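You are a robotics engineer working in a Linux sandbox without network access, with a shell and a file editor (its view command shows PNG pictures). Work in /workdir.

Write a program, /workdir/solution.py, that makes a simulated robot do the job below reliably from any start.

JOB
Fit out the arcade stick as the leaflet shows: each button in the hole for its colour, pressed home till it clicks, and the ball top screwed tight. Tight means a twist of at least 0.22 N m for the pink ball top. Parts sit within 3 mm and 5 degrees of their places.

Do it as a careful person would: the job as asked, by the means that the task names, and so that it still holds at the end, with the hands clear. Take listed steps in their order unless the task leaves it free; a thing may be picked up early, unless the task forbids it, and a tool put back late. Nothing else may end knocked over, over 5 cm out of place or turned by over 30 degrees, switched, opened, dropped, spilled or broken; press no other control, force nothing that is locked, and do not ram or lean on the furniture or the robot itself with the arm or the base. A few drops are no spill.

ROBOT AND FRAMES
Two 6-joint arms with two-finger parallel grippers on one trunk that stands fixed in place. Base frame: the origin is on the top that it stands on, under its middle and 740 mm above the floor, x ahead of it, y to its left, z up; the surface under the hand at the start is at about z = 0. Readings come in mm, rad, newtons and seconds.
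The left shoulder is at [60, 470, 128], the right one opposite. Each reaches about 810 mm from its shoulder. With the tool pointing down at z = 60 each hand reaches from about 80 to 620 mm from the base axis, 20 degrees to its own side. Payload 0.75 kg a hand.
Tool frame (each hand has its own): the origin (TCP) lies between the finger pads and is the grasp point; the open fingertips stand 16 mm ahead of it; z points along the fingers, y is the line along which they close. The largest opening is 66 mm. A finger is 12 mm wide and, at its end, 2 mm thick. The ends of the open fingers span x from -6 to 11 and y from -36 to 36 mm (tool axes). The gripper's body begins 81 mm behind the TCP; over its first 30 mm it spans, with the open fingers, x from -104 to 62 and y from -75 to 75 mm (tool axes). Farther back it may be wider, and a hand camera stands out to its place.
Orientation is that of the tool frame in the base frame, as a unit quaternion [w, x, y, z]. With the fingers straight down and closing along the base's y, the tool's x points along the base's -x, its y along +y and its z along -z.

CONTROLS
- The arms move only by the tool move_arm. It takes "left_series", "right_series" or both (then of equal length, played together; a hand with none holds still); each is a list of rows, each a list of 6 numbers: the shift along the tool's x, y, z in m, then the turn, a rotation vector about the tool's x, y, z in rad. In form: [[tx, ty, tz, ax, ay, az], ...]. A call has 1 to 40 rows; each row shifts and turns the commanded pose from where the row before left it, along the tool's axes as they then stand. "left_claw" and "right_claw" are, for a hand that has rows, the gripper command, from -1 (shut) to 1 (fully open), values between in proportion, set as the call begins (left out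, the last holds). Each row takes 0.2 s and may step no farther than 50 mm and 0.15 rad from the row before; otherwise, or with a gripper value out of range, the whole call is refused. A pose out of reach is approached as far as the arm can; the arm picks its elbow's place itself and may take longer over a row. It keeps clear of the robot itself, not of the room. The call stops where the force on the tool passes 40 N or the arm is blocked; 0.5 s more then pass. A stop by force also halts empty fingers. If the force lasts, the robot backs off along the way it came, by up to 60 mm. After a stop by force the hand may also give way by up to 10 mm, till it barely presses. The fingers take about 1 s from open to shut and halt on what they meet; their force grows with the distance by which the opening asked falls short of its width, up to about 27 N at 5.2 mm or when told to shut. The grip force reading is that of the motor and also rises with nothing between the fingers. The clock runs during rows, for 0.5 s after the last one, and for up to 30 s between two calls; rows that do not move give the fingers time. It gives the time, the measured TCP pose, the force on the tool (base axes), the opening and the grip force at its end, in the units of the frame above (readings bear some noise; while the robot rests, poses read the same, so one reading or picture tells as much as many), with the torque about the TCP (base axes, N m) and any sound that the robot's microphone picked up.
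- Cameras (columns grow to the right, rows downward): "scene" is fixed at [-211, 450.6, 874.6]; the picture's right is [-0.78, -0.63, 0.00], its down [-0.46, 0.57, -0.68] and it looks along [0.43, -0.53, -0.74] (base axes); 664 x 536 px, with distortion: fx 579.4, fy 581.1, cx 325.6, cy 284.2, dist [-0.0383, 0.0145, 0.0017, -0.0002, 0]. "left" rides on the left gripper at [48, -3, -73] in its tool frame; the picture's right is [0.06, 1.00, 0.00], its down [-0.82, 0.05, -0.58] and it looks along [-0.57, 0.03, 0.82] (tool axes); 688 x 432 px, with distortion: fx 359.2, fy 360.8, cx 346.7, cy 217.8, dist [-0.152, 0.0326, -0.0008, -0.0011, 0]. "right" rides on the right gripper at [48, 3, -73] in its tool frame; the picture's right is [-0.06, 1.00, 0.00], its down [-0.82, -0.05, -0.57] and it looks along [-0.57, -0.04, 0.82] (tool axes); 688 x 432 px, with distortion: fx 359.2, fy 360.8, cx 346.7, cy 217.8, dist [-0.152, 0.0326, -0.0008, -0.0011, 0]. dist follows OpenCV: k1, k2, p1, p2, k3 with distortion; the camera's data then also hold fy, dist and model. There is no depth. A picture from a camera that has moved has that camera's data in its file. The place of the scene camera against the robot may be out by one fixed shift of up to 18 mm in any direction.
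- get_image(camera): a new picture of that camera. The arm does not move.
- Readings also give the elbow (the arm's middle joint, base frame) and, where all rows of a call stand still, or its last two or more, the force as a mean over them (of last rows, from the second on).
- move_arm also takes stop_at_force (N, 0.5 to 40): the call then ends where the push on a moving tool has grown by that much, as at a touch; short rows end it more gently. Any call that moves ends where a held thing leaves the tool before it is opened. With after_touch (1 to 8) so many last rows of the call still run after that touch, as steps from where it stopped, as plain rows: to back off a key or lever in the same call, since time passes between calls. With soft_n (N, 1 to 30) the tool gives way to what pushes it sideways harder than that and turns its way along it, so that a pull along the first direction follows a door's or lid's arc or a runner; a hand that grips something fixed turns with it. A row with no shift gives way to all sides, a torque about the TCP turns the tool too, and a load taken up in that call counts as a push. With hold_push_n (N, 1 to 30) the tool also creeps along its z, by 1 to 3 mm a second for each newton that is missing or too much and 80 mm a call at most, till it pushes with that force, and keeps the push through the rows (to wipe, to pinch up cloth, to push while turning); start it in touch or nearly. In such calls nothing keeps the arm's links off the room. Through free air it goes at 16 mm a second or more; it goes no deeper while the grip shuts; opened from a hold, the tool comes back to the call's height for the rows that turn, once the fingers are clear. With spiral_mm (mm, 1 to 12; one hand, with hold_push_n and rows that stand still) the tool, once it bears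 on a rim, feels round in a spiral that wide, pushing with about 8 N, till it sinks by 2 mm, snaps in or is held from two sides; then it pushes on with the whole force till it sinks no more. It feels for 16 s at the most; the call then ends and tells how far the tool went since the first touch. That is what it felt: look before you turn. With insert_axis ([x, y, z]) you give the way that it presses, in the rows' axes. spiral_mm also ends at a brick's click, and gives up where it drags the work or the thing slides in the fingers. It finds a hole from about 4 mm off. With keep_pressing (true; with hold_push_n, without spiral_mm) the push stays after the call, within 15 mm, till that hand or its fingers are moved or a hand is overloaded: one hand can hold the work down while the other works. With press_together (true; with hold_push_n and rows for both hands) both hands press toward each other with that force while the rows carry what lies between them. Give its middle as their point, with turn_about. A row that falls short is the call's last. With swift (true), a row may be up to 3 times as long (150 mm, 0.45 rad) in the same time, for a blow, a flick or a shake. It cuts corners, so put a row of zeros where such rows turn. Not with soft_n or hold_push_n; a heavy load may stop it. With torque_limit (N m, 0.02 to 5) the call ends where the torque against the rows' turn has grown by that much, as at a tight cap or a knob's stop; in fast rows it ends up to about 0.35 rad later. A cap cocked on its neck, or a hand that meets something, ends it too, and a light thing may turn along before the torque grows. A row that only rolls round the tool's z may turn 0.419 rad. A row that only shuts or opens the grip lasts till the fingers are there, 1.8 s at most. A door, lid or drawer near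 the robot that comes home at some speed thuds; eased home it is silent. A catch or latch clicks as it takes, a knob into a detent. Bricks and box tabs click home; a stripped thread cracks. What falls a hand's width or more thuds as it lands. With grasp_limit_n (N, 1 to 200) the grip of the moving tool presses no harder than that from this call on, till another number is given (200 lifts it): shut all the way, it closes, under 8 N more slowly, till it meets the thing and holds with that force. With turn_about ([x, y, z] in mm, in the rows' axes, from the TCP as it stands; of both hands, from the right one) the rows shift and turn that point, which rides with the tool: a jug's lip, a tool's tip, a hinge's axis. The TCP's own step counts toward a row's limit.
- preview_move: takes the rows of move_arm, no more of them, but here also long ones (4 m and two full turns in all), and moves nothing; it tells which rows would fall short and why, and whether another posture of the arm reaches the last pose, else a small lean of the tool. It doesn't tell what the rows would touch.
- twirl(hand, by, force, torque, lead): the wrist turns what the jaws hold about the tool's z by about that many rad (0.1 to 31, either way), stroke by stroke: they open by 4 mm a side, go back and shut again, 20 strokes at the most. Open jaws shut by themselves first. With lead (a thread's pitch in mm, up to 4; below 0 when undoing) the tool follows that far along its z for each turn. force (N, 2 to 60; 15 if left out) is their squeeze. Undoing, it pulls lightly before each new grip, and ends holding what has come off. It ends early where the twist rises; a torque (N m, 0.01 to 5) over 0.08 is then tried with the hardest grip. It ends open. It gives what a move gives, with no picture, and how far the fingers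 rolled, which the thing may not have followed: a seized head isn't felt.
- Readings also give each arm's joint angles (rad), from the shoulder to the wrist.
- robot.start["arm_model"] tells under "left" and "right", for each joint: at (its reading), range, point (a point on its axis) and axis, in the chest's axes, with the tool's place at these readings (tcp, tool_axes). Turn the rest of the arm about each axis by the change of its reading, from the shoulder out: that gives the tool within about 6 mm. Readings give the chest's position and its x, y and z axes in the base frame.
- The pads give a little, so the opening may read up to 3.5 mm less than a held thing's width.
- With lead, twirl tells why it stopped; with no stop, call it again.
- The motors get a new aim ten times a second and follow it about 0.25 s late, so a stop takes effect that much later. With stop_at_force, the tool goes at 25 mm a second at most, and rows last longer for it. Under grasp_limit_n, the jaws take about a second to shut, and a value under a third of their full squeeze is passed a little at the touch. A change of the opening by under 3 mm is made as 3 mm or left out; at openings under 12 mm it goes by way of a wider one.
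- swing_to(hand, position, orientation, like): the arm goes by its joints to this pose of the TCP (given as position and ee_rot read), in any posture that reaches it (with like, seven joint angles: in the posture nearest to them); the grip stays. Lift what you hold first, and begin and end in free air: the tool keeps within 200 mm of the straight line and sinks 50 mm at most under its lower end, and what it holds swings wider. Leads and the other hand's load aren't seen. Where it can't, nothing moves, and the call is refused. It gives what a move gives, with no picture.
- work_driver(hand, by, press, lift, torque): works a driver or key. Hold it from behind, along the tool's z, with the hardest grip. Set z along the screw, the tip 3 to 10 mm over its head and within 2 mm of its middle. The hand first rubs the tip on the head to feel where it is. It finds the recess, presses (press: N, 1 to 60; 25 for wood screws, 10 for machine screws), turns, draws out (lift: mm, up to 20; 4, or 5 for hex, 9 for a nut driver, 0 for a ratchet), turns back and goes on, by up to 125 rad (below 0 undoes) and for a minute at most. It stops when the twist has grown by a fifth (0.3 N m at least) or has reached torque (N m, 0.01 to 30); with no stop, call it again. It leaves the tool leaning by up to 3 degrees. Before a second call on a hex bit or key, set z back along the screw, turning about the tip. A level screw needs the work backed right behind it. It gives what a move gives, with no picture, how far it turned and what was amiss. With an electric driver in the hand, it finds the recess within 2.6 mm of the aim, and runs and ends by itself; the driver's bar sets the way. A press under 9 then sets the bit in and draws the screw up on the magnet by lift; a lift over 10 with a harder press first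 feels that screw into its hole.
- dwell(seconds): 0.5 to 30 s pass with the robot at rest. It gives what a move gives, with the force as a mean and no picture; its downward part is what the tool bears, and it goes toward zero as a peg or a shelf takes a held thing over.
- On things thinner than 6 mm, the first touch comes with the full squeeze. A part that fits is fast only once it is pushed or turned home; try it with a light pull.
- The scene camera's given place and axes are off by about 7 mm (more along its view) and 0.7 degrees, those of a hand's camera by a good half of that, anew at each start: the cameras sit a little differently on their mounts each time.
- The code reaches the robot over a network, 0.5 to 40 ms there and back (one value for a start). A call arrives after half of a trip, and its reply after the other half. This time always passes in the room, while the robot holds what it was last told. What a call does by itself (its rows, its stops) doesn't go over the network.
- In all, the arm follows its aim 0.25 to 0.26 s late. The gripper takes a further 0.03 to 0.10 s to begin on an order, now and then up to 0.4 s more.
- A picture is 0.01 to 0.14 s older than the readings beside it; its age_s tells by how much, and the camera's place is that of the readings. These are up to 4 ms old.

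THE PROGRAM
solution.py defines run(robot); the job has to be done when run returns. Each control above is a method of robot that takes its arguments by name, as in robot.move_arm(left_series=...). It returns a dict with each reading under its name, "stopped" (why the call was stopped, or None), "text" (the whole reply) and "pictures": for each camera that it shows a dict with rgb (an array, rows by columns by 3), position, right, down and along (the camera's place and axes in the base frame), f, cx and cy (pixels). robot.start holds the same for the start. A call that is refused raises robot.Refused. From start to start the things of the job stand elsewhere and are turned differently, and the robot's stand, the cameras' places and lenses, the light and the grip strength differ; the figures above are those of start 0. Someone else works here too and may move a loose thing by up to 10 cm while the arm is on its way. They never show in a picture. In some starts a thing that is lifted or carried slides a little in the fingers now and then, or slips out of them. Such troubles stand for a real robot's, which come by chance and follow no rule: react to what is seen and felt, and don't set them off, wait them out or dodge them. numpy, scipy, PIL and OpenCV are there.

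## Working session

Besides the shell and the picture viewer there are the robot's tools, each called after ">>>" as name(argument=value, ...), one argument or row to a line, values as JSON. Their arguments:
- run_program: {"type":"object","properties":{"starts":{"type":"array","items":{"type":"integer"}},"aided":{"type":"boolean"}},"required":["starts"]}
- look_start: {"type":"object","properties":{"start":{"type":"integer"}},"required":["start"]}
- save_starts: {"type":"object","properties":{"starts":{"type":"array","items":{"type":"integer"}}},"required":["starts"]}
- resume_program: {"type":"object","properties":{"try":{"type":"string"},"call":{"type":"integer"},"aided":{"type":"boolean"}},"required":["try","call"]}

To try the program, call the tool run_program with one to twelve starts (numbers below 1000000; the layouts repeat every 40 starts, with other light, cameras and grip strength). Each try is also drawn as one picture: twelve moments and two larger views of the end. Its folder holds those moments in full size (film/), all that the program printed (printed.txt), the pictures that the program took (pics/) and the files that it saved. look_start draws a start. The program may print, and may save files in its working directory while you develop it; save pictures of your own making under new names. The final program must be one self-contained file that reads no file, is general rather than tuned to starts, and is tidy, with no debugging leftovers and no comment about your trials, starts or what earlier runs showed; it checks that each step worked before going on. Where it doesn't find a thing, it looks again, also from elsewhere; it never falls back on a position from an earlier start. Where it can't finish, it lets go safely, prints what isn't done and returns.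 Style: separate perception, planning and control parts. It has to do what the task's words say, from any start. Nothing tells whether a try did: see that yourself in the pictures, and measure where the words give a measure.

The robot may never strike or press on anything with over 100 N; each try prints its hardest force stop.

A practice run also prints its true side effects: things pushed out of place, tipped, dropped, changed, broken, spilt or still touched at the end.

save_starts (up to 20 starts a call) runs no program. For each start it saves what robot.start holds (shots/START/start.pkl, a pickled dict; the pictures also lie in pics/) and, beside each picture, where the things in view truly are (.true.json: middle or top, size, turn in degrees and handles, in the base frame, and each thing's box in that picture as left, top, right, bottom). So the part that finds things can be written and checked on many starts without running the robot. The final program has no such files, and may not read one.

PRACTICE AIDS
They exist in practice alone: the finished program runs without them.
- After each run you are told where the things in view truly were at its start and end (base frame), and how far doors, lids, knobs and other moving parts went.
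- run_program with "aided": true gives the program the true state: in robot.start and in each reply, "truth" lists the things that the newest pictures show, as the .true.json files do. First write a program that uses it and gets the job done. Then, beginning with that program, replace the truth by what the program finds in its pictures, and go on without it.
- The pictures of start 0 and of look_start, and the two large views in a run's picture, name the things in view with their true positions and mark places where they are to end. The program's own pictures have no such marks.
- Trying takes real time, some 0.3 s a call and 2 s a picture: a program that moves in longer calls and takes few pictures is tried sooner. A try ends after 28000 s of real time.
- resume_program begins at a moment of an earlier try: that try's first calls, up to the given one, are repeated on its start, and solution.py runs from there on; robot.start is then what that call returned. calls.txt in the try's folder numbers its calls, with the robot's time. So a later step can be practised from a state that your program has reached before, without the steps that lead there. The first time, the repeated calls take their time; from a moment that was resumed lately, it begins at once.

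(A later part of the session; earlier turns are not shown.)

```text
truly, at the end (base frame, mm): arcade stick case middle [279.0, -71.0, 44.0], turned -90.0 degrees; shaft sleeve middle [270.0, 14.0, 66.0], turned -118.0 degrees; dust washer middle [271.0, 13.0, 55.0], turned -119.0 degrees; red arcade button middle [249.0, -133.0, 48.0], turned 140.0 degrees; yellow arcade button middle [235.0, -59.0, 48.0], turned -75.0 degrees; green arcade button middle [242.0, -170.0, 48.0], turned -99.0 degrees; blue arcade button middle [282.0, -170.0, 48.0], turned -48.0 degrees; yellow arcade button middle [288.0, -96.0, 48.0], turned -12.0 degrees; blue arcade button middle [248.0, -96.0, 48.0], turned -60.0 degrees; red arcade button middle [275.0, -59.0, 48.0], turned -49.0 degrees; green arcade button middle [289.0, -133.0, 48.0], turned -72.0 degrees; small white button middle [346.0, -170.0, 48.0], turned -115.0 degrees; small orange button middle [346.0, -133.0, 48.0], turned -99.0 degrees; small white button middle [345.0, -96.0, 48.0], turned -122.0 degrees; pink ball top middle [271.0, 14.0, 95.0], turned -162.0 degrees; white button tray middle [315.0, -360.0, 6.0], turned -90.0 degrees
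.0, -133.0, 48.0] in case [62.94 61.83 -6.  ] [34.0, 62.0] tilt 0 yaw -99.0
   truth small white button [345.0, -96.0, 48.0] in case [25.93 61.26 -6.  ] [34.0, 62.0] tilt 0 yaw -122.0
   truth pink ball top [271.0, 14.0, 95.0] in case [-84.92 -11.45  41.  ] [79.0, 112.0] tilt 0 yaw -162.0
   truth white button tray [315.0, -360.0, 6.0] in case [289.56  28.2  -48.  ] [0.0, 12.0] tilt 0 yaw -90.0
                                                                                                                                                                                                                                                                                                                                                                                                                                                                                                                                                                                                                                                                                                                                                                                                                                                                                                                                                                                                                                                                                                                                                                                                                                                                                                                                                                                                                                                                                                                                                                                                                                                                                                                                                                                                                                                                                                                                                                                                                                                                                  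                                                                                                  .

start 16: the program ran to its end; ended at 746 s after 420 calls; force stops 0; side effects: none; picture: runs/022_start16/film.png
truly, at the start (base frame, mm): arcade stick case middle [271.0, -62.0, 44.0], turned -93.0 degrees; shaft sleeve middle [334.0, 184.0, 17.0], turned -84.0 degrees; dust washer middle [326.0, 258.0, 17.0], turned -84.0 degrees; red arcade button middle [300.0, -380.0, 18.0], turned -90.0 degrees; yellow arcade button middle [225.0, -305.0, 18.0], turned -90.0 degrees; green arcade button middle [375.0, -381.0, 18.0], turned -90.0 degrees; blue arcade button middle [225.0, -455.0, 18.0], turned -90.0 degrees; yellow arcade button middle [300.0, -455.0, 18.0], turned -90.0 degrees; blue arcade button middle [375.0, -306.0, 18.0], turned -90.0 degrees; red arcade button middle [225.0, -380.0, 18.0], turned -90.0 degrees; green arcade button middle [300.0, -305.0, 18.0], turned -90.0 degrees; small white button middle [226.0, 248.0, 18.0], turned -84.0 degrees; small orange button middle [234.0, 174.0, 18.0], turned -84.0 degrees; small white button middle [219.0, 323.0, 18.0], turned -84.0 degrees; pink ball top middle [318.0, 333.0, 20.0], turned -84.0 degrees; white button tray middle [315.0, -385.0, 6.0], turned -90.0 degrees
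truly, at the end (base frame, mm): arcade stick case middle [271.0, -62.0, 44.0], turned -93.0 degrees; shaft sleeve middle [267.0, 23.0, 66.0], turned -77.0 degrees; dust washer middle [267.0, 23.0, 55.0], turned -67.0 degrees; red arcade button middle [267.0, -50.0, 48.0], turned -45.0 degrees; yellow arcade button middle [227.0, -48.0, 48.0], turned -66.0 degrees; green arcade button middle [228.0, -159.0, 48.0], turned -41.0 degrees; blue arcade button middle [239.0, -86.0, 48.0], turned -31.0 degrees; yellow arcade button middle [278.0, -88.0, 48.0], turned -36.0 degrees; blue arcade button middle [268.0, -161.0, 48.0], turned -61.0 degrees; red arcade button middle [237.0, -123.0, 48.0], turned -59.0 degrees; green arcade button middle [277.0, -125.0, 48.0], turned -66.0 degrees; small white button middle [335.0, -90.0, 48.0], turned -143.0 degrees; small orange button middle [334.0, -127.0, 48.0], turned -94.0 degrees; small white button middle [332.0, -164.0, 48.0], turned -119.0 degrees; pink ball top middle [267.0, 23.0, 95.0], turned -170.0 degrees; white button tray middle [315.0, -385.0, 6.0], turned -90.0 degrees
0, -127.0, 48.0] in case [60.43 64.32 -6.  ] [34.0, 62.0] tilt 0 yaw -94.0
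   truth small white button [332.0, -164.0, 48.0] in case [97.48 64.13 -6.  ] [34.0, 62.0] tilt 0 yaw -119.0
   truth pink ball top [267.0, 23.0, 95.0] in case [-86.12  -9.91  41.  ] [79.0, 112.0] tilt 0 yaw -170.0
   truth white button tray [315.0, -385.0, 6.0] in case [319.05  57.93 -48.  ] [0.0, 12.0] tilt 0 yaw -90.0
                                                                                                                                                                                                                                                                                                                                                                                                                                                                                                                                                                                                                                                                                                                                                                                                                                                                                                                                                                                                                                                                                                                                                                                                                                                                                                                                                                                                                                                                                                                                                                                                                                                                                                                                                                                                                                                                                                                                                                                                                                                                                                                                                             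                       .

start 17: the program ran to its end; ended at 765 s after 433 calls; force stops 0; side effects: none; picture: runs/022_start17/film.png
truly, at the start (base frame, mm): arcade stick case middle [259.0, -149.0, 44.0], turned -89.0 degrees; shaft sleeve middle [325.0, 78.0, 17.0], turned -94.0 degrees; dust washer middle [330.0, 153.0, 17.0], turned -94.0 degrees; red arcade button middle [300.0, -455.0, 18.0], turned -90.0 degrees; yellow arcade button middle [225.0, -380.0, 18.0], turned -90.0 degrees; green arcade button middle [375.0, -455.0, 18.0], turned -90.0 degrees; blue arcade button middle [225.0, -530.0, 18.0], turned -90.0 degrees; yellow arcade button middle [300.0, -530.0, 18.0], turned -90.0 degrees; blue arcade button middle [375.0, -380.0, 18.0], turned -90.0 degrees; red arcade button middle [225.0, -455.0, 18.0], turned -90.0 degrees; green arcade button middle [300.0, -380.0, 18.0], turned -90.0 degrees; small white button middle [230.0, 160.0, 18.0], turned -94.0 degrees; small orange button middle [225.0, 86.0, 18.0], turned -94.0 degrees; small white button middle [236.0, 235.0, 18.0], turned -94.0 degrees; pink ball top middle [336.0, 228.0, 20.0], turned -94.0 degrees; white button tray middle [315.0, -460.0, 6.0], turned -90.0 degrees
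truly, at the end (base frame, mm): arcade stick case middle [258.0, -150.0, 44.0], turned -88.0 degrees; shaft sleeve middle [247.0, -65.0, 66.0], turned -91.0 degrees; dust washer middle [247.0, -65.0, 55.0], turned -116.0 degrees; red arcade button middle [229.0, -213.0, 48.0], turned -43.0 degrees; yellow arcade button middle [214.0, -140.0, 48.0], turned -55.0 degrees; green arcade button middle [269.0, -212.0, 48.0], turned -39.0 degrees; blue arcade button middle [263.0, -249.0, 48.0], turned -30.0 degrees; yellow arcade button middle [268.0, -175.0, 48.0], turned -19.0 degrees; blue arcade button middle [228.0, -176.0, 48.0], turned -40.0 degrees; red arcade button middle [254.0, -138.0, 48.0], turned -33.0 degrees; green arcade button middle [223.0, -250.0, 48.0], turned -54.0 degrees; small white button middle [325.0, -173.0, 48.0], turned -134.0 degrees; small orange button middle [326.0, -210.0, 48.0], turned -122.0 degrees; small white button middle [327.0, -247.0, 48.0], turned -149.0 degrees; pink ball top middle [247.0, -65.0, 95.0], turned -177.0 degrees; white button tray middle [315.0, -460.0, 6.0], turned -90.0 degrees
 -210.0, 48.0] in case [58.57 71.79 -6.  ] [34.0, 62.0] tilt 0 yaw -122.0
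   truth small white button [327.0, -247.0, 48.0] in case [95.58 71.79 -6.  ] [34.0, 62.0] tilt 0 yaw -149.0
   truth pink ball top [247.0, -65.0, 95.0] in case [-88.52  -3.26  41.  ] [79.0, 112.0] tilt 0 yaw -177.0
   truth white button tray [315.0, -460.0, 6.0] in case [308.18  54.03 -48.  ] [0.0, 12.0] tilt 0 yaw -90.0
                                                                                                                                                                                                                                                                                                                                                                                                                                                                                                                                                                                                                                                                                                                                                                                                                                                                                                                                                                                                                                                                                                                                                                                                                                                                                                                                                                                                                                                                                                                                                                                                                                                                                                                                                                                                                                                                                                                                                                                                                                                                                                                                                            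                        .

start 18: the program ran to its end; ended at 586 s after 326 calls; force stops 0; side effects: none; picture: runs/022_start18/film.png
truly, at the start (base frame, mm): arcade stick case middle [283.0, -58.0, 44.0], turned -93.0 degrees; shaft sleeve middle [350.0, 170.0, 17.0], turned -92.0 degrees; dust washer middle [352.0, 245.0, 17.0], turned -92.0 degrees; red arcade button middle [311.0, -379.0, 18.0], turned 100.0 degrees; yellow arcade button middle [225.0, -280.0, 18.0], turned -90.0 degrees; green arcade button middle [375.0, -355.0, 18.0], turned -90.0 degrees; blue arcade button middle [225.0, -430.0, 18.0], turned -90.0 degrees; yellow arcade button middle [300.0, -430.0, 18.0], turned -90.0 degrees; blue arcade button middle [375.0, -280.0, 18.0], turned -90.0 degrees; red arcade button middle [225.0, -355.0, 18.0], turned -90.0 degrees; green arcade button middle [300.0, -280.0, 18.0], turned -90.0 degrees; small white button middle [252.0, 248.0, 18.0], turned -92.0 degrees; small orange button middle [250.0, 173.0, 18.0], turned -92.0 degrees; small white button middle [254.0, 323.0, 18.0], turned -92.0 degrees; pink ball top middle [354.0, 320.0, 20.0], turned -92.0 degrees; white button tray middle [315.0, -360.0, 6.0], turned -90.0 degrees
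truly, at the end (base frame, mm): arcade stick case middle [366.0, -73.0, 44.0], turned -93.0 degrees; shaft sleeve middle [363.0, 12.0, 67.0], turned -111.0 degrees; dust washer middle [363.0, 13.0, 55.0], turned -113.0 degrees; red arcade button middle [363.0, -61.0, 48.0], turned 121.0 degrees; yellow arcade button middle [374.0, -98.0, 48.0], turned -84.0 degrees; green arcade button middle [323.0, -170.0, 48.0], turned -60.0 degrees; blue arcade button middle [334.0, -96.0, 48.0], turned -50.0 degrees; yellow arcade button middle [323.0, -59.0, 48.0], turned -42.0 degrees; blue arcade button middle [363.0, -172.0, 48.0], turned -80.0 degrees; red arcade button middle [332.0, -133.0, 48.0], turned -75.0 degrees; green arcade button middle [372.0, -135.0, 48.0], turned -79.0 degrees; small white button middle [427.0, -175.0, 48.0], turned -107.0 degrees; small orange button middle [429.0, -138.0, 48.0], turned -82.0 degrees; small white button middle [431.0, -102.0, 48.0], turned -120.0 degrees; pink ball top middle [352.0, 323.0, 20.0], turned -92.0 degrees; white button tray middle [315.0, -360.0, 6.0], turned -90.0 degrees
, -138.0, 48.0] in case [61.63 57.41 -6.  ] [34.0, 62.0] tilt 0 yaw -82.0
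   truth small white button [431.0, -102.0, 48.0] in case [25.58 57.84 -6.  ] [34.0, 62.0] tilt 0 yaw -120.0
   truth pink ball top [352.0, 323.0, 20.0] in case [-395.58  -39.58  -34.  ] [4.0, 37.0] tilt 0 yaw -92.0
   truth white button tray [315.0, -360.0, 6.0] in case [288.38 -46.82 -48.  ] [0.0, 12.0] tilt 0 yaw -90.0
                                                                                                                                                                                                                                                                                                                                                                                                                                                                                                                                                                                                                                                                                                                                                                                                                                                                                                                                                                                                                                                                                                                                                                                                                                                                                                                                                                                                                                                                                                                                                                                                                                                                                                                                                                                                                                                                                                                                                                                                                                                                                                                                                            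                        .

start 19: the program ran to its end; ended at 438 s after 235 calls; force stops 0; side effects: none; picture: runs/022_start19/film.png
truly, at the start (base frame, mm): arcade stick case middle [289.0, -154.0, 44.0], turned -86.0 degrees; shaft sleeve middle [334.0, 83.0, 17.0], turned -87.0 degrees; dust washer middle [330.0, 158.0, 17.0], turned -87.0 degrees; red arcade button middle [317.0, -438.0, 18.0], turned 48.0 degrees; green arcade button middle [375.0, -455.0, 18.0], turned -90.0 degrees; blue arcade button middle [225.0, -530.0, 18.0], turned -90.0 degrees; yellow arcade button middle [300.0, -530.0, 18.0], turned -90.0 degrees; blue arcade button middle [375.0, -380.0, 18.0], turned -90.0 degrees; red arcade button middle [225.0, -455.0, 18.0], turned -90.0 degrees; green arcade button middle [300.0, -380.0, 18.0], turned -90.0 degrees; small white button middle [230.0, 152.0, 18.0], turned -87.0 degrees; small orange button middle [234.0, 77.0, 18.0], turned -87.0 degrees; small white button middle [226.0, 227.0, 18.0], turned -87.0 degrees; pink ball top middle [326.0, 233.0, 20.0], turned -87.0 degrees; teal lever tray middle [290.0, 155.0, 11.0], turned -87.0 degrees; white button tray middle [315.0, -460.0, 6.0], turned -90.0 degrees
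truly, at the end (base frame, mm): arcade stick case middle [289.0, -154.0, 44.0], turned -86.0 degrees; shaft sleeve middle [334.0, 83.0, 17.0], turned -87.0 degrees; dust washer middle [330.0, 158.0, 17.0], turned -87.0 degrees; red arcade button middle [285.0, -142.0, 48.0], turned 97.0 degrees; yellow arcade button middle [212.0, -407.0, 18.0], turned -89.0 degrees; green arcade button middle [375.0, -455.0, 18.0], turned -90.0 degrees; blue arcade button middle [298.0, -252.0, 48.0], turned -27.0 degrees; yellow arcade button middle [300.0, -178.0, 48.0], turned -30.0 degrees; blue arcade button middle [375.0, -380.0, 18.0], turned -90.0 degrees; red arcade button middle [225.0, -455.0, 18.0], turned -90.0 degrees; green arcade button middle [303.0, -215.0, 48.0], turned -52.0 degrees; small white button middle [357.0, -174.0, 48.0], turned -121.0 degrees; small orange button middle [360.0, -211.0, 48.0], turned -118.0 degrees; small white button middle [362.0, -248.0, 48.0], turned -138.0 degrees; pink ball top middle [326.0, 233.0, 20.0], turned -87.0 degrees; white button tray middle [315.0, -460.0, 6.0], turned -90.0 degrees
 in park
    self._go(arm, pose(pointing_down(0), place), None)
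    ~~~~~~~~^^^^^^^^^^^^^^^^^^^^^^^^^^^^^^^^^^^^^^^^^^
  File "solution.py", line 1455, in _go
    arm.move(*ways, target, opening=opening)
    ~~~~~~~~^^^^^^^^^^^^^^^^^^^^^^^^^^^^^^^^
  File "solution.py", line 1359, in move
    raise Trouble("the %s arm did not arrive" % self.hand)
<run_path>.Trouble: the right arm did not arrive
                                                                                                                                                                                                                                                                                                                                                                                                                                                                                                                                                                                                                                                                                                                                                                                                                                                                                                                                                                                                                                                                                                                                                                                                                                                                                                                                                                                                                                                                                                                                                                                                                                                                                                                                                                                                                                                                                                                                                                                                                                                                                                                                                  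                                  .

start 20: the program ran to its end; ended at 803 s after 447 calls; force stops 0; side effects: none; picture: runs/022_start20/film.png
truly, at the start (base frame, mm): arcade stick case middle [265.0, -133.0, 44.0], turned -172.0 degrees; shaft sleeve middle [328.0, 86.0, 17.0], turned -91.0 degrees; dust washer middle [329.0, 161.0, 17.0], turned -91.0 degrees; red arcade button middle [292.0, -472.0, 18.0], turned -88.0 degrees; yellow arcade button middle [214.0, -399.0, 18.0], turned -88.0 degrees; green arcade button middle [367.0, -469.0, 18.0], turned -88.0 degrees; blue arcade button middle [219.0, -549.0, 18.0], turned -88.0 degrees; yellow arcade button middle [294.0, -547.0, 18.0], turned -88.0 degrees; blue arcade button middle [364.0, -394.0, 18.0], turned -88.0 degrees; red arcade button middle [217.0, -474.0, 18.0], turned -88.0 degrees; green arcade button middle [289.0, -397.0, 18.0], turned -88.0 degrees; small white button middle [229.0, 162.0, 18.0], turned -91.0 degrees; small orange button middle [228.0, 87.0, 18.0], turned -91.0 degrees; small white button middle [230.0, 237.0, 18.0], turned -91.0 degrees; pink ball top middle [330.0, 236.0, 20.0], turned -91.0 degrees; purple t-shirt middle [592.0, 338.0, 44.0], its own corners (two of the hem, then the upper outer ends) [[498.0, 330.0, 3.0], [602.0, 356.0, 2.0], [511.0, 209.0, 12.0], [523.0, 397.0, 1.0]], the middle of its top edge [702.0, 306.0, 5.0], 12% lying open
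truly, at the end (base frame, mm): arcade stick case middle [265.0, -134.0, 44.0], turned -172.0 degrees; shaft sleeve middle [348.0, -115.0, 66.0], turned -101.0 degrees; dust washer middle [348.0, -114.0, 55.0], turned -106.0 degrees; red arcade button middle [199.0, -112.0, 48.0], turned -20.0 degrees; yellow arcade button middle [271.0, -89.0, 48.0], turned -52.0 degrees; green arcade button middle [205.0, -151.0, 48.0], turned -26.0 degrees; blue arcade button middle [167.0, -149.0, 48.0], turned 14.0 degrees; yellow arcade button middle [241.0, -146.0, 48.0], turned -11.0 degrees; blue arcade button middle [236.0, -107.0, 48.0], turned -38.0 degrees; red arcade button middle [276.0, -129.0, 48.0], turned -28.0 degrees; green arcade button middle [162.0, -110.0, 48.0], turned -28.0 degrees; small white button middle [249.0, -203.0, 48.0], turned -139.0 degrees; small orange button middle [212.0, -208.0, 48.0], turned -108.0 degrees; small white button middle [175.0, -213.0, 48.0], turned -124.0 degrees; pink ball top middle [348.0, -115.0, 95.0], turned -164.0 degrees; white button tray middle [307.0, -476.0, 6.0], turned -88.0 degrees
8.0, 48.0] in case [62.89 66.11 -6.  ] [34.0, 62.0] tilt 0 yaw -108.0
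   truth small white button [175.0, -213.0, 48.0] in case [100.23  66.43  -6.  ] [34.0, 62.0] tilt 0 yaw -124.0
   truth pink ball top [348.0, -115.0, 95.0] in case [-83.71  -9.07  41.  ] [79.0, 112.0] tilt 0 yaw -164.0
   truth white button tray [307.0, -476.0, 6.0] in case [  2.29 343.92 -48.  ] [0.0, 12.0] tilt 0 yaw -88.0
                                                                                                                                                                                                                                                                                                                                                                                                                                                                                                                                                                                                                                                                                                                                                                                                                                                                                                                                                                                                                                                                                                                                                                                                                                                                                                                                                                                                                                                                                                                                                                                                                                                                                                                                                                                                                                                                                                                                                                                                                                                                                                                                                        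                            .
```

```bash
cd /workdir && python3 dev/sm.py 022 | grep -v "^\[[0-9]\{1,2\} .*\] case" | cut -c1-170
```

```text
== 022_start10
[336 599s] carried in hand [ 0.11 0.02 12.57] [-29.42 0.51] q 0.78 gap 34.6 <dust washer None right 2>
[460 806s] tighten [0.05 0.18 0.25 0.28 0.32 0.32 0.37 0.39] [ 0.03 -0.49 -0.23] 33.1 23.1 <ball top None right 0.0 >
== 022_start11
[112 204s] hover yellow button [ 265. -368.1 4.6] q0.94 moved [ 54.27 -69.16 1.16] <yellow button 4 right 0.>
[410 709s] tighten [0.05 0.19 0.24 0.24 0.28 0.28 0.35 0.37] [-0.35 0. 0.16] 33.1 26.3 <ball top None left 0.0 N>
== 022_start15
[72 146s] carried in hand [ 2.7 -0.03 27.61] [ 0.04 -0.25] q 0.96 gap 25.5 <small orange button 1 ri>
Trying again: the fingers missed the green button 
[427 751s] tighten [0.05 0.24 0.22 0.29 0.3 0.35 0.37] [ 0.07 0.04 -0.01] 33.3 32.8 <ball top None left 0.0 N>
== 022_start16
Trying again: the small white button is not where it was 
[45 92s] press 17 [-0.3 0.89 1.41] [ 0.2 -1.2 18.7] 1 <small white button 0 lef>
Trying again: the dust washer is not where it was 
[416 739s] tighten [0.05 0.18 0.17 0.22 0.28 0.29 0.3 0.32 0.36 0.4 ] [-0.11 0.13 -0.01] 33.0 27.0 <ball top None left 0.0 N>
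== 022_start17
[175 318s] sunk [-2.06 5.88 -0.11] tilt 11.4 in hand [ 4.3 -0.25 29.72] [-2.32 0.53] q 0.93 (163, 178) [-4.1 -6.7 6.2] <green button 5 right 0.0>
[429 755s] tighten [0.05 0.2 0.26 0.23 0.29 0.29 0.35 0.4 ] [-0.1 0.03 0.07] 33.0 32.8 <ball top None right 0.0 >
== 022_start18
[112 224s] sunk [-0.15 -0.35 -2.76] tilt 5.7 in hand [ 4.89 -0.11 29.81] [-5.22 0.17] q 0.92 (92, 136) [1.8 0.8 1.7] <small white button 2 rig>
Trying again: the ball top is out of reach 
Trying again: the ball top is out of reach 
Trying again: the ball top is out of reach 
Trying again: the ball top is out of reach 
Trying again: the ball top is out of reach 
Trying again: the ball top is out of reach 
Trying again: the ball top is out of reach 
Trying again: the ball top is out of reach 
Trying again: the ball top is out of reach 
Trying again: the ball top is out of reach 
FAILED ball top None the ball top is out of reach 
== 022_start19
[127 238s] hover yellow button [ 212. -408.5 4.8] q0.90 moved [-14.77 -24.68 0.36] <yellow button 4 right 0.>
Trying again: the fingers did not get down beside the yellow button 
Trying again: the fingers did not get down beside the yellow button 
Trying again: the fingers did not get down beside the yellow button 
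Trying again: the fingers did not get down beside the yellow button 
Trying again: the fingers did not get down beside the yellow button 
Trying again: the fingers did not get down beside the yellow button 
Trying again: the fingers did not get down beside the yellow button 
Trying again: the fingers did not get down beside the yellow button 
Trying again: the fingers did not get down beside the yellow button 
Trying again: the fingers did not get down beside the yellow button 
Trying again: the fingers did not get down beside the yellow button 
FAILED yellow button 7 the fingers did not get down beside the yellow button 
Traceback (most recent call last): 
== 022_start20
[291 527s] carried in hand [ 7.08 -0.08 22.79] [-19.54 0.1 ] q 0.97 gap 11.4 <shaft sleeve None right >
[443 793s] tighten [0.05 0.17 0.24 0.26 0.29 0.36 0.39] [ 0.01 -0.16 -0.08] 32.9 32.6 <ball top None right 0.0 >
```

```bash
cd /workdir && wc -l dev/src/*.py && cat dev/e10.py && cat dev/src/i_job.py
```

```text
  168 dev/src/a_base.py
   94 dev/src/b_kit.py
  203 dev/src/c_vision.py
  162 dev/src/d_parts.py
  180 dev/src/e_case.py
  154 dev/src/f_bench.py
  199 dev/src/g_plan.py
  264 dev/src/h_arm.py
  424 dev/src/i_job.py
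 1848 total
def run(robot):
    J=start_job(robot)
    try:
        J.get_bearings()
        for kind,hole in LEAFLET:
            t=J.fit(kind,hole)
            if t: print('FAILED',kind.name,hole,t); break
        for a in J.arms.values(): J.park(a)
        truth(J)
    except Exception: traceback.print_exc(file=sys.stdout)
    finally: save_log(); print(' '*2100+'.')
HOVER = 2.5  # a part is lined up this far above its seat
TIGHT = 0.22  # N m
WRIST_FRICTION = 0.05  # N m of a twist reading may be lost in the wrist


class Job:
    """The steps of the job, each with its checks."""

    def __init__(self, robot):
        chest = np.array(robot.start["chest position"])
        self.robot = robot
        self.bench = Bench({hand: Chain(robot.start["arm_model"][hand], np.round(chest)) for hand in HANDS})
        self.planner = Planner(self.bench)
        self.arms = {hand: Arm(robot, hand, self.bench.calibration) for hand in HANDS}
        self.blocked = []  # tool axes at which the part that is wanted could not be seen or gripped
        self.last_seen = np.array([280.0, 0.0, 0.0])  # where the search for a missing part begins

    # ---- getting about

    def park(self, arm):
        place = np.array([280, 430 * np.sign(arm.chain.shoulder[1]), 230])
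        if norm(arm.tool[:3, 3] - place) > 30:
            self._go(arm, pose(pointing_down(0), place), None)

    def _go(self, arm, target, opening):
        here, held = arm.tool, self.bench.held[arm.hand]
        height = self.planner.cruising_height() + max(18.0, held.foot[2] if held else 0.0)
        ways = [self.planner.within_reach(arm.hand, shifted(T, (height - T[2, 3]) * UP))
                for T in (here, target) if T[2, 3] < height - 5]
        if norm((here[:3, 3] - target[:3, 3])[:2]) < 20 and here[2, 3] < target[2, 3] + 10:
            ways = []
        arm.move(*ways, target, opening=opening)

    def travel(self, arm, target, opening=None):
        """Go to a pose over the things in the way, once the other arm is clear."""
        for other in self.arms.values():
            if other is not arm and norm((other.tool[:3, 3] - target[:3, 3])[:2]) < 330:
                self.park(other)
        self._go(arm, target, opening)

    # ---- looking

    def get_bearings(self):
        """Find the case, learn each arm's errors from several views of it, and look over the parts."""
        calibration = self.bench.calibration
        for arm in self.arms.values():
            calibration.see_fingers(arm.hand, Picture(self.robot.start["pictures"][arm.hand]), arm.gap, True)
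        for arm in sorted(self.arms.values(), key=lambda arm: abs(arm.tool[1, 3])):
            self.look_for_case(arm)
            for turn, height, lean in ((0.9, 170, -0.15), (-0.9, 150, 0.0)):
                view = self.look_from_above(arm, self.bench.case[:3, 3], turn, height, lean)
                calibration.see_fingers(arm.hand, view.picture, view.gap)
                if not self.bench.see_case(view):
                    self.look_for_case(arm)
                note("cal", calibration.last) #DEV
            for x in (330, 190):
                self.survey(arm, overview([x, 0.75 * arm.chain.shoulder[1]]))

    def look_from_above(self, arm, point, turn=0.0, height=220.0, lean=0.0):
        yaw = arm.chain.outward(point) + turn
        T = pose(pointing_down(yaw, lean), [*(point - 0.2 * height * bearing(yaw))[:2], height])
        opening = None if self.bench.held[arm.hand] else FULL_OPENING
        self.travel(arm, self.planner.within_reach(arm.hand, T, 0.93), opening)
        return arm.view()

    def look_for_case(self, arm):
        last = self.bench.case[:3, 3]
        for shift, turn in (((0, 0), 0.0), ((0, -120), 0.4), ((0, 120), -0.4), ((-100, 0), 0.0), ((100, 0), 0.8)):
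            if self.bench.find_case(self.look_from_above(arm, last + [*shift, 0], turn)):
                note("case", self.bench.calibration.x[:3], self.bench.calibration.score, self.bench.calibration.last) #DEV
                return
        raise Trouble("the case is not to be seen")

    def survey(self, arm, viewpoint):
        self.travel(arm, viewpoint, FULL_OPENING)
        seen = self.bench.see_parts(arm.view())
        note("survey", arm.hand, viewpoint[:3, 3], seen) #DEV

    def find(self, kind):
        """The loose parts of a kind. If none is known, the table is searched."""
        views = iter(self.planner.viewpoints(self.last_seen))
        while not any(part.kind is kind for part in self.bench.loose):
            hand, viewpoint = next(views, (None, None))
            if hand is None:
                raise Missing("no %s is to be seen" % kind.name)
            self.survey(self.arms[hand], viewpoint)
        return [part for part in self.bench.loose if part.kind is kind]

    def look_at_case(self, arm, view=None):
        view = view or arm.view()
        if not self.bench.see_case(view):
            self.look_for_case(arm)
            raise CaseMoved("the case is not where it was")
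        return view

    def look_at_work(self, arm, slide=2.0):
        """Measure the held part and the case in one picture. Returns the part's pose in the case's frame."""
        view = arm.view()
        if not self.bench.see_held(view, slide):
            raise Trouble("the part does not show in the fingers")
        self.look_at_case(arm, view)
        return inverse(self.bench.case) @ arm.tool @ self.bench.held[arm.hand].pose

    # ---- picking up and setting down

    def hover_over(self, arm, part, lean):
        """Bring the open fingers over a part and measure it from there. Returns it and the tool's axes."""
        shape, opening = part.kind.shape, opening_for(part.kind.shape)
        for _ in range(3):
            self.last_seen = part.foot
            axes = self.planner.tool_axes(arm.hand, shape, part.foot, lean, opening, part, self.blocked)
            if axes is None:
                raise Trouble("the %s is out of reach" % part.kind.name)
            self.travel(arm, shifted(grasp_pose(shape, part.foot, axes), (shape.height / 2 + 16) * UP), opening)
            view = self.look_at_case(arm) if self.bench.on_panel(part.foot) else arm.view()
            self.bench.loose.remove(part)
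            seen = [p for p in self.bench.see_parts(view, radius=130) if p.kind is part.kind]
            if not seen:
                self.blocked.append(axes)
                break
            part = min(seen, key=lambda p: norm(p.foot - self.last_seen))
            note("hover", part, "moved", part.foot - self.last_seen) #DEV
            if norm((part.foot - self.last_seen)[:2]) < 8:
                return part, axes
        raise Trouble("the %s is not where it was" % part.kind.name)

    def pick(self, arm, part, lean):
        part, axes = self.hover_over(arm, part, lean)
        shape = part.kind.shape
        grasp = grasp_pose(shape, part.foot, axes)
        touches = carry(grasp, FINGERTIP)[2] < part.foot[2] and abs(part.foot[2] - PEG_HEIGHT) > 6
        if touches:
            arm.approach(shifted(grasp, 7 * UP))
        arm.move(grasp, step=10, free=not touches)
        note("down", carry(inverse(grasp), arm.tool[:3, 3])) #DEV
        if not touches and 1.5 < norm(arm.tool[:3, 3] - grasp[:3, 3]) < 6:
            arm.approach(grasp)
            note("again", carry(inverse(grasp), arm.tool[:3, 3])) #DEV
        if arm.tool[2, 3] - grasp[2, 3] > (5 if touches else 3) or norm(arm.tool[:3, 3] - grasp[:3, 3]) > 6:
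            self.blocked.append(axes)
            raise Trouble("the fingers did not get down beside the %s" % part.kind.name)
        arm.grip(0)
        self.bench.loose.remove(part)
        note("gripped", arm.gap) #DEV
        if not -5.5 < arm.gap - 2 * shape.radius < 1:
            arm.grip(opening_for(shape))
            raise Trouble("the fingers missed the %s" % part.kind.name)
        self.blocked = []
        self.bench.held[arm.hand] = Part(part.kind, inverse(arm.tool) @ part.pose)
        self.bench.held[arm.hand].pose[1, 3] = 0

    def draw_off(self, arm, shape, by):
        """Open the fingers a little wider than a part and draw them up off it."""
        arm.grip(2 * shape.radius + by)
        self.bench.held[arm.hand] = None
        arm.move(self.planner.within_reach(arm.hand, shifted(arm.tool, (shape.height / 2 + 10) * UP)), step=12)

    def carry_to(self, arm, seat, lean):
        """Bring the held part high over a point of the case. Returns the tool's axes for working there."""
        held = self.bench.held[arm.hand]
        for attempts_left in (2, 1, 0):
            foot = carry(self.bench.case, seat)
            axes = self.planner.tool_axes(arm.hand, held.kind.shape, foot, lean, 2 * held.kind.shape.radius + 8)
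            if axes is None:
                raise Trouble("the place for the %s is out of reach" % held.kind.name)
            height = max(self.planner.cruising_height(), foot[2] + 15)
            self.travel(arm, self.planner.within_reach(arm.hand, placing_pose(held, [*foot[:2], height], axes)))
            try:
                self.look_at_work(arm)
                note("carried", "in hand", held.foot, np.degrees(held.pose[:2, 2]), "q %.2f" % held.quality, "gap", arm.gap) #DEV
                return axes
            except CaseMoved:
                if not attempts_left:
                    raise

    def set_down(self, arm, spot, lean):
        held, seat = self.bench.held[arm.hand], carry(inverse(self.bench.case), spot)
        axes = self.carry_to(arm, seat, lean)
        target = placing_pose(held, carry(self.bench.case, seat), axes)
        target = shifted(target, max(0.0, PANEL_HEIGHT - carry(target, FINGER_NEAR_TIP)[2]) * UP)
        arm.move(shifted(target, 7 * UP), step=12)
        arm.move(shifted(target, -1.5 * UP), step=4, free=False)
        note("set down", carry(inverse(self.bench.case) @ arm.tool, held.foot) - seat) #DEV
        self.last_seen = np.array([*carry(arm.tool, held.foot)[:2], PANEL_HEIGHT])
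        self.bench.loose.append(Part(held.kind, pose(None, self.last_seen), 1.0))
        self.draw_off(arm, held.kind.shape, 14)

    # ---- fitting

    def line_up(self, arm, seat, axes, tolerance=0.9):
        """Bring the held part upright to just over a point of the case."""
        held = self.bench.held[arm.hand]
        for attempt in range(6):
            target = placing_pose(held, carry(self.bench.case, seat + HOVER * UP), axes)
            if self.height_over(arm, seat) > HOVER + 7:
                arm.move(shifted(target, 8 * UP), step=12)
                arm.approach(shifted(target, 3 * UP))
            arm.approach(target)
            if norm((arm.tool[:3, 3] - target[:3, 3])[:2]) > tolerance + 0.1 * attempt:
                note("  missed by", arm.tool[:3, 3] - target[:3, 3]) #DEV
                arm.approach(target)
            T = self.look_at_work(arm, 0.7)
            error, tilt = T[:3, 3] - seat - HOVER * UP, angle_between(T[:3, 2], UP)
            note("line up", error, "tilt %.1f" % np.degrees(tilt), "in hand", held.foot, np.degrees(held.pose[:2, 2]), "q %.2f" % held.quality, self.bench.calibration.last) #DEV
            if norm(error[:2]) < tolerance + 0.1 * (attempt + 1) and abs(error[2]) < HOVER and tilt < 0.035:
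                return

    def height_over(self, arm, seat):
        """How far the foot of the held part is above a point of the case."""
        return carry(arm.tool, self.bench.held[arm.hand].foot)[2] - PANEL_HEIGHT - seat[2]

    def lower(self, arm, seat, depth):
        """Lower the held part to a depth under a point of the case, with its gripped end right over that point."""
        held = self.bench.held[arm.hand]
        aside = carry(self.bench.case, seat) - carry(arm.tool @ held.pose, held.kind.shape.grip[0] * UP)
        arm.move(shifted(arm.tool, [*aside[:2], -self.height_over(arm, seat) - depth]), step=4, free=False)

    def sink(self, arm, seat, depth):
        """Twist the held part down to a depth under a point of the case. Returns where it got, from that point."""
        held = self.bench.held[arm.hand]
        arm.twist_down(carry(arm.tool, held.foot), *sinking(held.kind, max(0.0, self.height_over(arm, seat)), depth))
        T = self.look_at_work(arm, 0.2)
        note("sunk", T[:3, 3] - seat, "tilt %.1f" % np.degrees(angle_between(T[:3, 2], UP)), "in hand", held.foot, np.degrees(held.pose[:2, 2]), "q %.2f" % held.quality, self.bench.calibration.last, arm.force) #DEV
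        return T[:3, 3] - seat

    def enter(self, arm, start, seat, axes):
        """Line the held part up over a point and sink it past its seat. If it catches, aim against the miss."""
        aside = np.zeros(3)
        for _ in range(6):
            self.line_up(arm, start + aside, axes)
            miss = self.sink(arm, seat, 5.0)
            if -3 < miss[2] < -1.2 and norm(miss[:2]) < 1.2:
                miss = self.sink(arm, seat, 4.0)
            if miss[2] < -3:
                return
            self.lower(arm, start, -5)
            aside[:2] = np.clip(0.5 * (aside - miss)[:2], -1.2, 1.2)
        raise Trouble("the %s does not go in" % self.bench.held[arm.hand].kind.name)

    def put_button(self, arm, hole, lean):
        kind, seat = self.bench.held[arm.hand].kind, HOLE_PLACES[hole]
        self.enter(arm, seat, seat, self.carry_to(arm, seat, lean))
        self.lower(arm, seat, 9.0)
        self.bench.put(kind, hole)
        self.draw_off(arm, kind.shape, 8)

    def put_on_shaft(self, arm, lean):
        kind, top = self.bench.held[arm.hand].kind, entry_of(None)
        axes = self.carry_to(arm, top, lean)
        if kind is SHAFT_SLEEVE:
            self.enter(arm, top, SHAFT + BARE_SHAFT.rim * UP, axes)
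            self.lower(arm, SHAFT, 0.0)
        elif kind is DUST_WASHER:
            self.line_up(arm, top, axes, 2.0)
            self.enter(arm, SHAFT + SLEEVE.height * UP, SHAFT + SLEEVE.height * UP, axes)
            self.lower(arm, SHAFT, -5.0)
        else:
            self.enter(arm, top, top, axes)
        self.bench.put(kind, None)
        self.draw_off(arm, kind.shape, 12)

    # ---- fastening

    def hand_over(self, shape, seat, shunned):
        """An arm whose open hand stands over a point of the case. If there is none, one is brought there."""
        foot = carry(self.bench.case, seat)
        for arm in self.arms.values():
            if not shunned and arm.gap > 2 * shape.radius and norm((carry(arm.tool, FINGERTIP) - foot)[:2]) < 25:
                return arm
        lean, hand = min((self.planner.lean_needed(hand, shape, foot), hand) for hand in HANDS)
        axes = self.planner.tool_axes(hand, shape, foot, min(lean, LEANS[-1]), opening_for(shape), None, shunned)
        if axes is None:
            raise Trouble("the place is out of reach")
        over = shifted(grasp_pose(shape, foot, axes), 45 * UP)
        self.travel(self.arms[hand], self.planner.within_reach(hand, over), opening_for(shape))
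        return self.arms[hand]

    def height_in_seat(self, arm, kind, hole):
        """How far above its seat a part is that a hand stands over. None if it does not show there."""
        seat = seat_of(kind, hole)
        T = self.bench.see_fitted(self.look_at_case(arm), kind, seat)
        note("fitted", kind.name, self.bench.last, None if T is None else (T[:3, 3] - seat, round(np.degrees(angle_between(T[:3, 2], UP)), 1))) #DEV
        return None if T is None else T[2, 3] - seat[2]

    def inspect(self, kind, hole):
        """Look at a part that was put in its place. Returns the arm over it and its height above its seat."""
        shunned = []
        for _ in range(3):
            arm = self.hand_over(kind.shape, seat_of(kind, hole), shunned)
            height = self.height_in_seat(arm, kind, hole)
            if height is not None:
                return arm, height
            shunned.append(arm.tool[:3, :3])
        truth(self, kind.name.split()[-2]) #DEV
        self.bench.take_back(kind, hole)
        self.last_seen = arm.tool[:3, 3]
        raise Trouble("the %s is not in its place" % kind.name)

    def press(self, kind, hole):
        """Press a button that sits in its hole with the shut fingertips till it clicks."""
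        arm, height = self.inspect(kind, hole)
        top = carry(self.bench.case, seat_of(kind, hole) + kind.shape.height * UP)
        axes = arm.tool[:3, :3]
        home, clicks = pose(axes, top - axes @ FINGERTIP), arm.clicks
        arm.grip(0)
        arm.move(shifted(home, (height + 4) * UP), step=5, free=False)
        note("over button", arm.tool[:3, 3] - home[:3, 3]) #DEV
        for beyond in (12, 12, 17, 22) if height > 4 else (12, 17, 22):
            arm.shove(shifted(home, np.clip(arm.tool[2, 3] - home[2, 3] - 6, 0, 20) * UP), beyond)
            note("press", beyond, arm.tool[:3, 3] - home[:3, 3], arm.force, arm.clicks - clicks) #DEV
            if arm.clicks > clicks or arm.force[2] > 30:
                break
        arm.move(shifted(home, (height + 16) * UP), step=10)
        if arm.clicks == clicks:
            arm.grip(opening_for(kind.shape))
            if self.inspect(kind, hole)[1] > 1:
                raise Trouble("the %s does not click" % kind.name)

    def centre_on_ball(self, arm, height):
        """Bring the open fingers round the ball top, whose foot is at a height over its seat."""
        foot = carry(self.bench.case, seat_of(BALL_TOP, None) + height * UP)
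        target = grasp_pose(BALL, foot, turn_onto(arm.tool[:3, 2], -UP) @ arm.tool[:3, :3])
        if arm.tool[2, 3] - target[2, 3] > 10:
            arm.move(shifted(target, 5 * UP), step=8, free=False)
        for _ in range(3):
            if norm(arm.tool[:3, 3] - target[:3, 3]) < 2:
                break
            arm.approach(target)
        arm.relax(target)
        note("centred", arm.tool[:3, 3] - target[:3, 3]) #DEV

    def tighten(self, arm):
        """Turn the gripped ball top on in small steps. Returns the greatest twist that it has surely taken."""
        start, twists = arm.tool[:3, 3], [0.0]
        for _ in range(14):
            arm.roll_to(arm.roll + 0.04)
            twists.append(arm.twist - WRIST_FRICTION)
            if min(twists[-2:]) > 1.3 * TIGHT or norm(arm.tool[:3, 3] - start) > 3:
                break
        note("tighten", np.array(twists) + WRIST_FRICTION, arm.tool[:3, 3] - start, arm.gap, arm.reply[arm.hand + "_grasp_force"]) #DEV
        return np.minimum(twists[1:], twists[:-1]).max()

    def screw_tight(self):
        """Run the ball top down its thread stroke by stroke, and tighten it."""
        arm, height = self.inspect(BALL_TOP, None)
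        first, last = self.planner.roll_range(shifted(arm.tool, (PANEL_HEIGHT + 47 - arm.tool[2, 3]) * UP), arm.roll)
        resists, twist = False, 0.0
        for _ in range(20):
            arm.roll_to(first)
            height = self.height_in_seat(arm, BALL_TOP, None) or height
            self.centre_on_ball(arm, height)
            arm.grip(0)
            if arm.gap < 2 * BALL.radius - 4:
                self.draw_off(arm, BALL, 24)
                raise Trouble("the fingers missed the ball top")
            if resists:
                twist = self.tighten(arm)
                resists = twist > 0.1
            else:
                resists = arm.roll_to(last, 0.41 if height > 2 else 0.15, torque_limit=0.12)
                note("stroke to %.2f" % arm.roll, arm.gap, arm.twist) #DEV
            if twist > TIGHT:
                self.draw_off(arm, BALL, 16)
                return
            arm.grip(2 * BALL.radius + 12)
            self.centre_on_ball(arm, height)
        self.draw_off(arm, BALL, 16)
        raise Trouble("the ball top does not come tight")

    def fasten(self, kind, hole):
        if hole is not None:
            self.press(kind, hole)
        elif kind is BALL_TOP:
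            self.screw_tight()
        elif self.inspect(kind, None)[1] > 3:
            raise Trouble("the %s has not gone down" % kind.name)

    # ---- the job

    def advance(self, kind, hole):
        """Take a part of a kind to its place, or else to where the other hand can."""
        route = self.planner.route(self.find(kind), hole)
        if route is None:
            raise Trouble("the %s is out of reach" % kind.name)
        note("ROUTE", kind.name, hole, route.hand, np.degrees(route.lean), route.spot) #DEV
        arm = self.arms[route.hand]
        self.pick(arm, route.part, route.lean)
        if route.spot is not None:
            self.set_down(arm, route.spot, route.lean)
        elif hole is not None:
            self.put_button(arm, hole, route.lean)
        else:
            self.put_on_shaft(arm, route.lean)

    def empty_hands(self, hole):
        """After trouble: note what has slipped out, and set down what is still held."""
        for arm in self.arms.values():
            held = self.bench.held[arm.hand]
            if held and arm.gap < held.kind.shape.radius:
                self.bench.held[arm.hand], self.last_seen = None, arm.tool[:3, 3]
                if norm((carry(arm.tool, held.foot) - carry(self.bench.case, entry_of(hole)))[:2]) < 20:
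                    self.bench.put(held.kind, hole)
                note("SLIPPED at", arm.tool[:3, 3]) #DEV
                truth(self, held.kind.name.split()[-2]) #DEV
            elif held:
                self.set_down(arm, *self.planner.nearest_spot(arm.hand, held))

    def fit(self, kind, hole):
        """One step of the leaflet. Returns None, or the trouble that stayed in its way."""
        trouble = None
        for _ in range(10):
            try:
                self.empty_hands(hole)
                if not self.bench.holds(kind, hole):
                    self.advance(kind, hole)
                if self.bench.holds(kind, hole):
                    self.fasten(kind, hole)
                    return None
            except Missing as missing:
                return missing
            except Trouble as new_trouble:
                trouble = new_trouble
                print("Trying again:", trouble)
        return trouble
```

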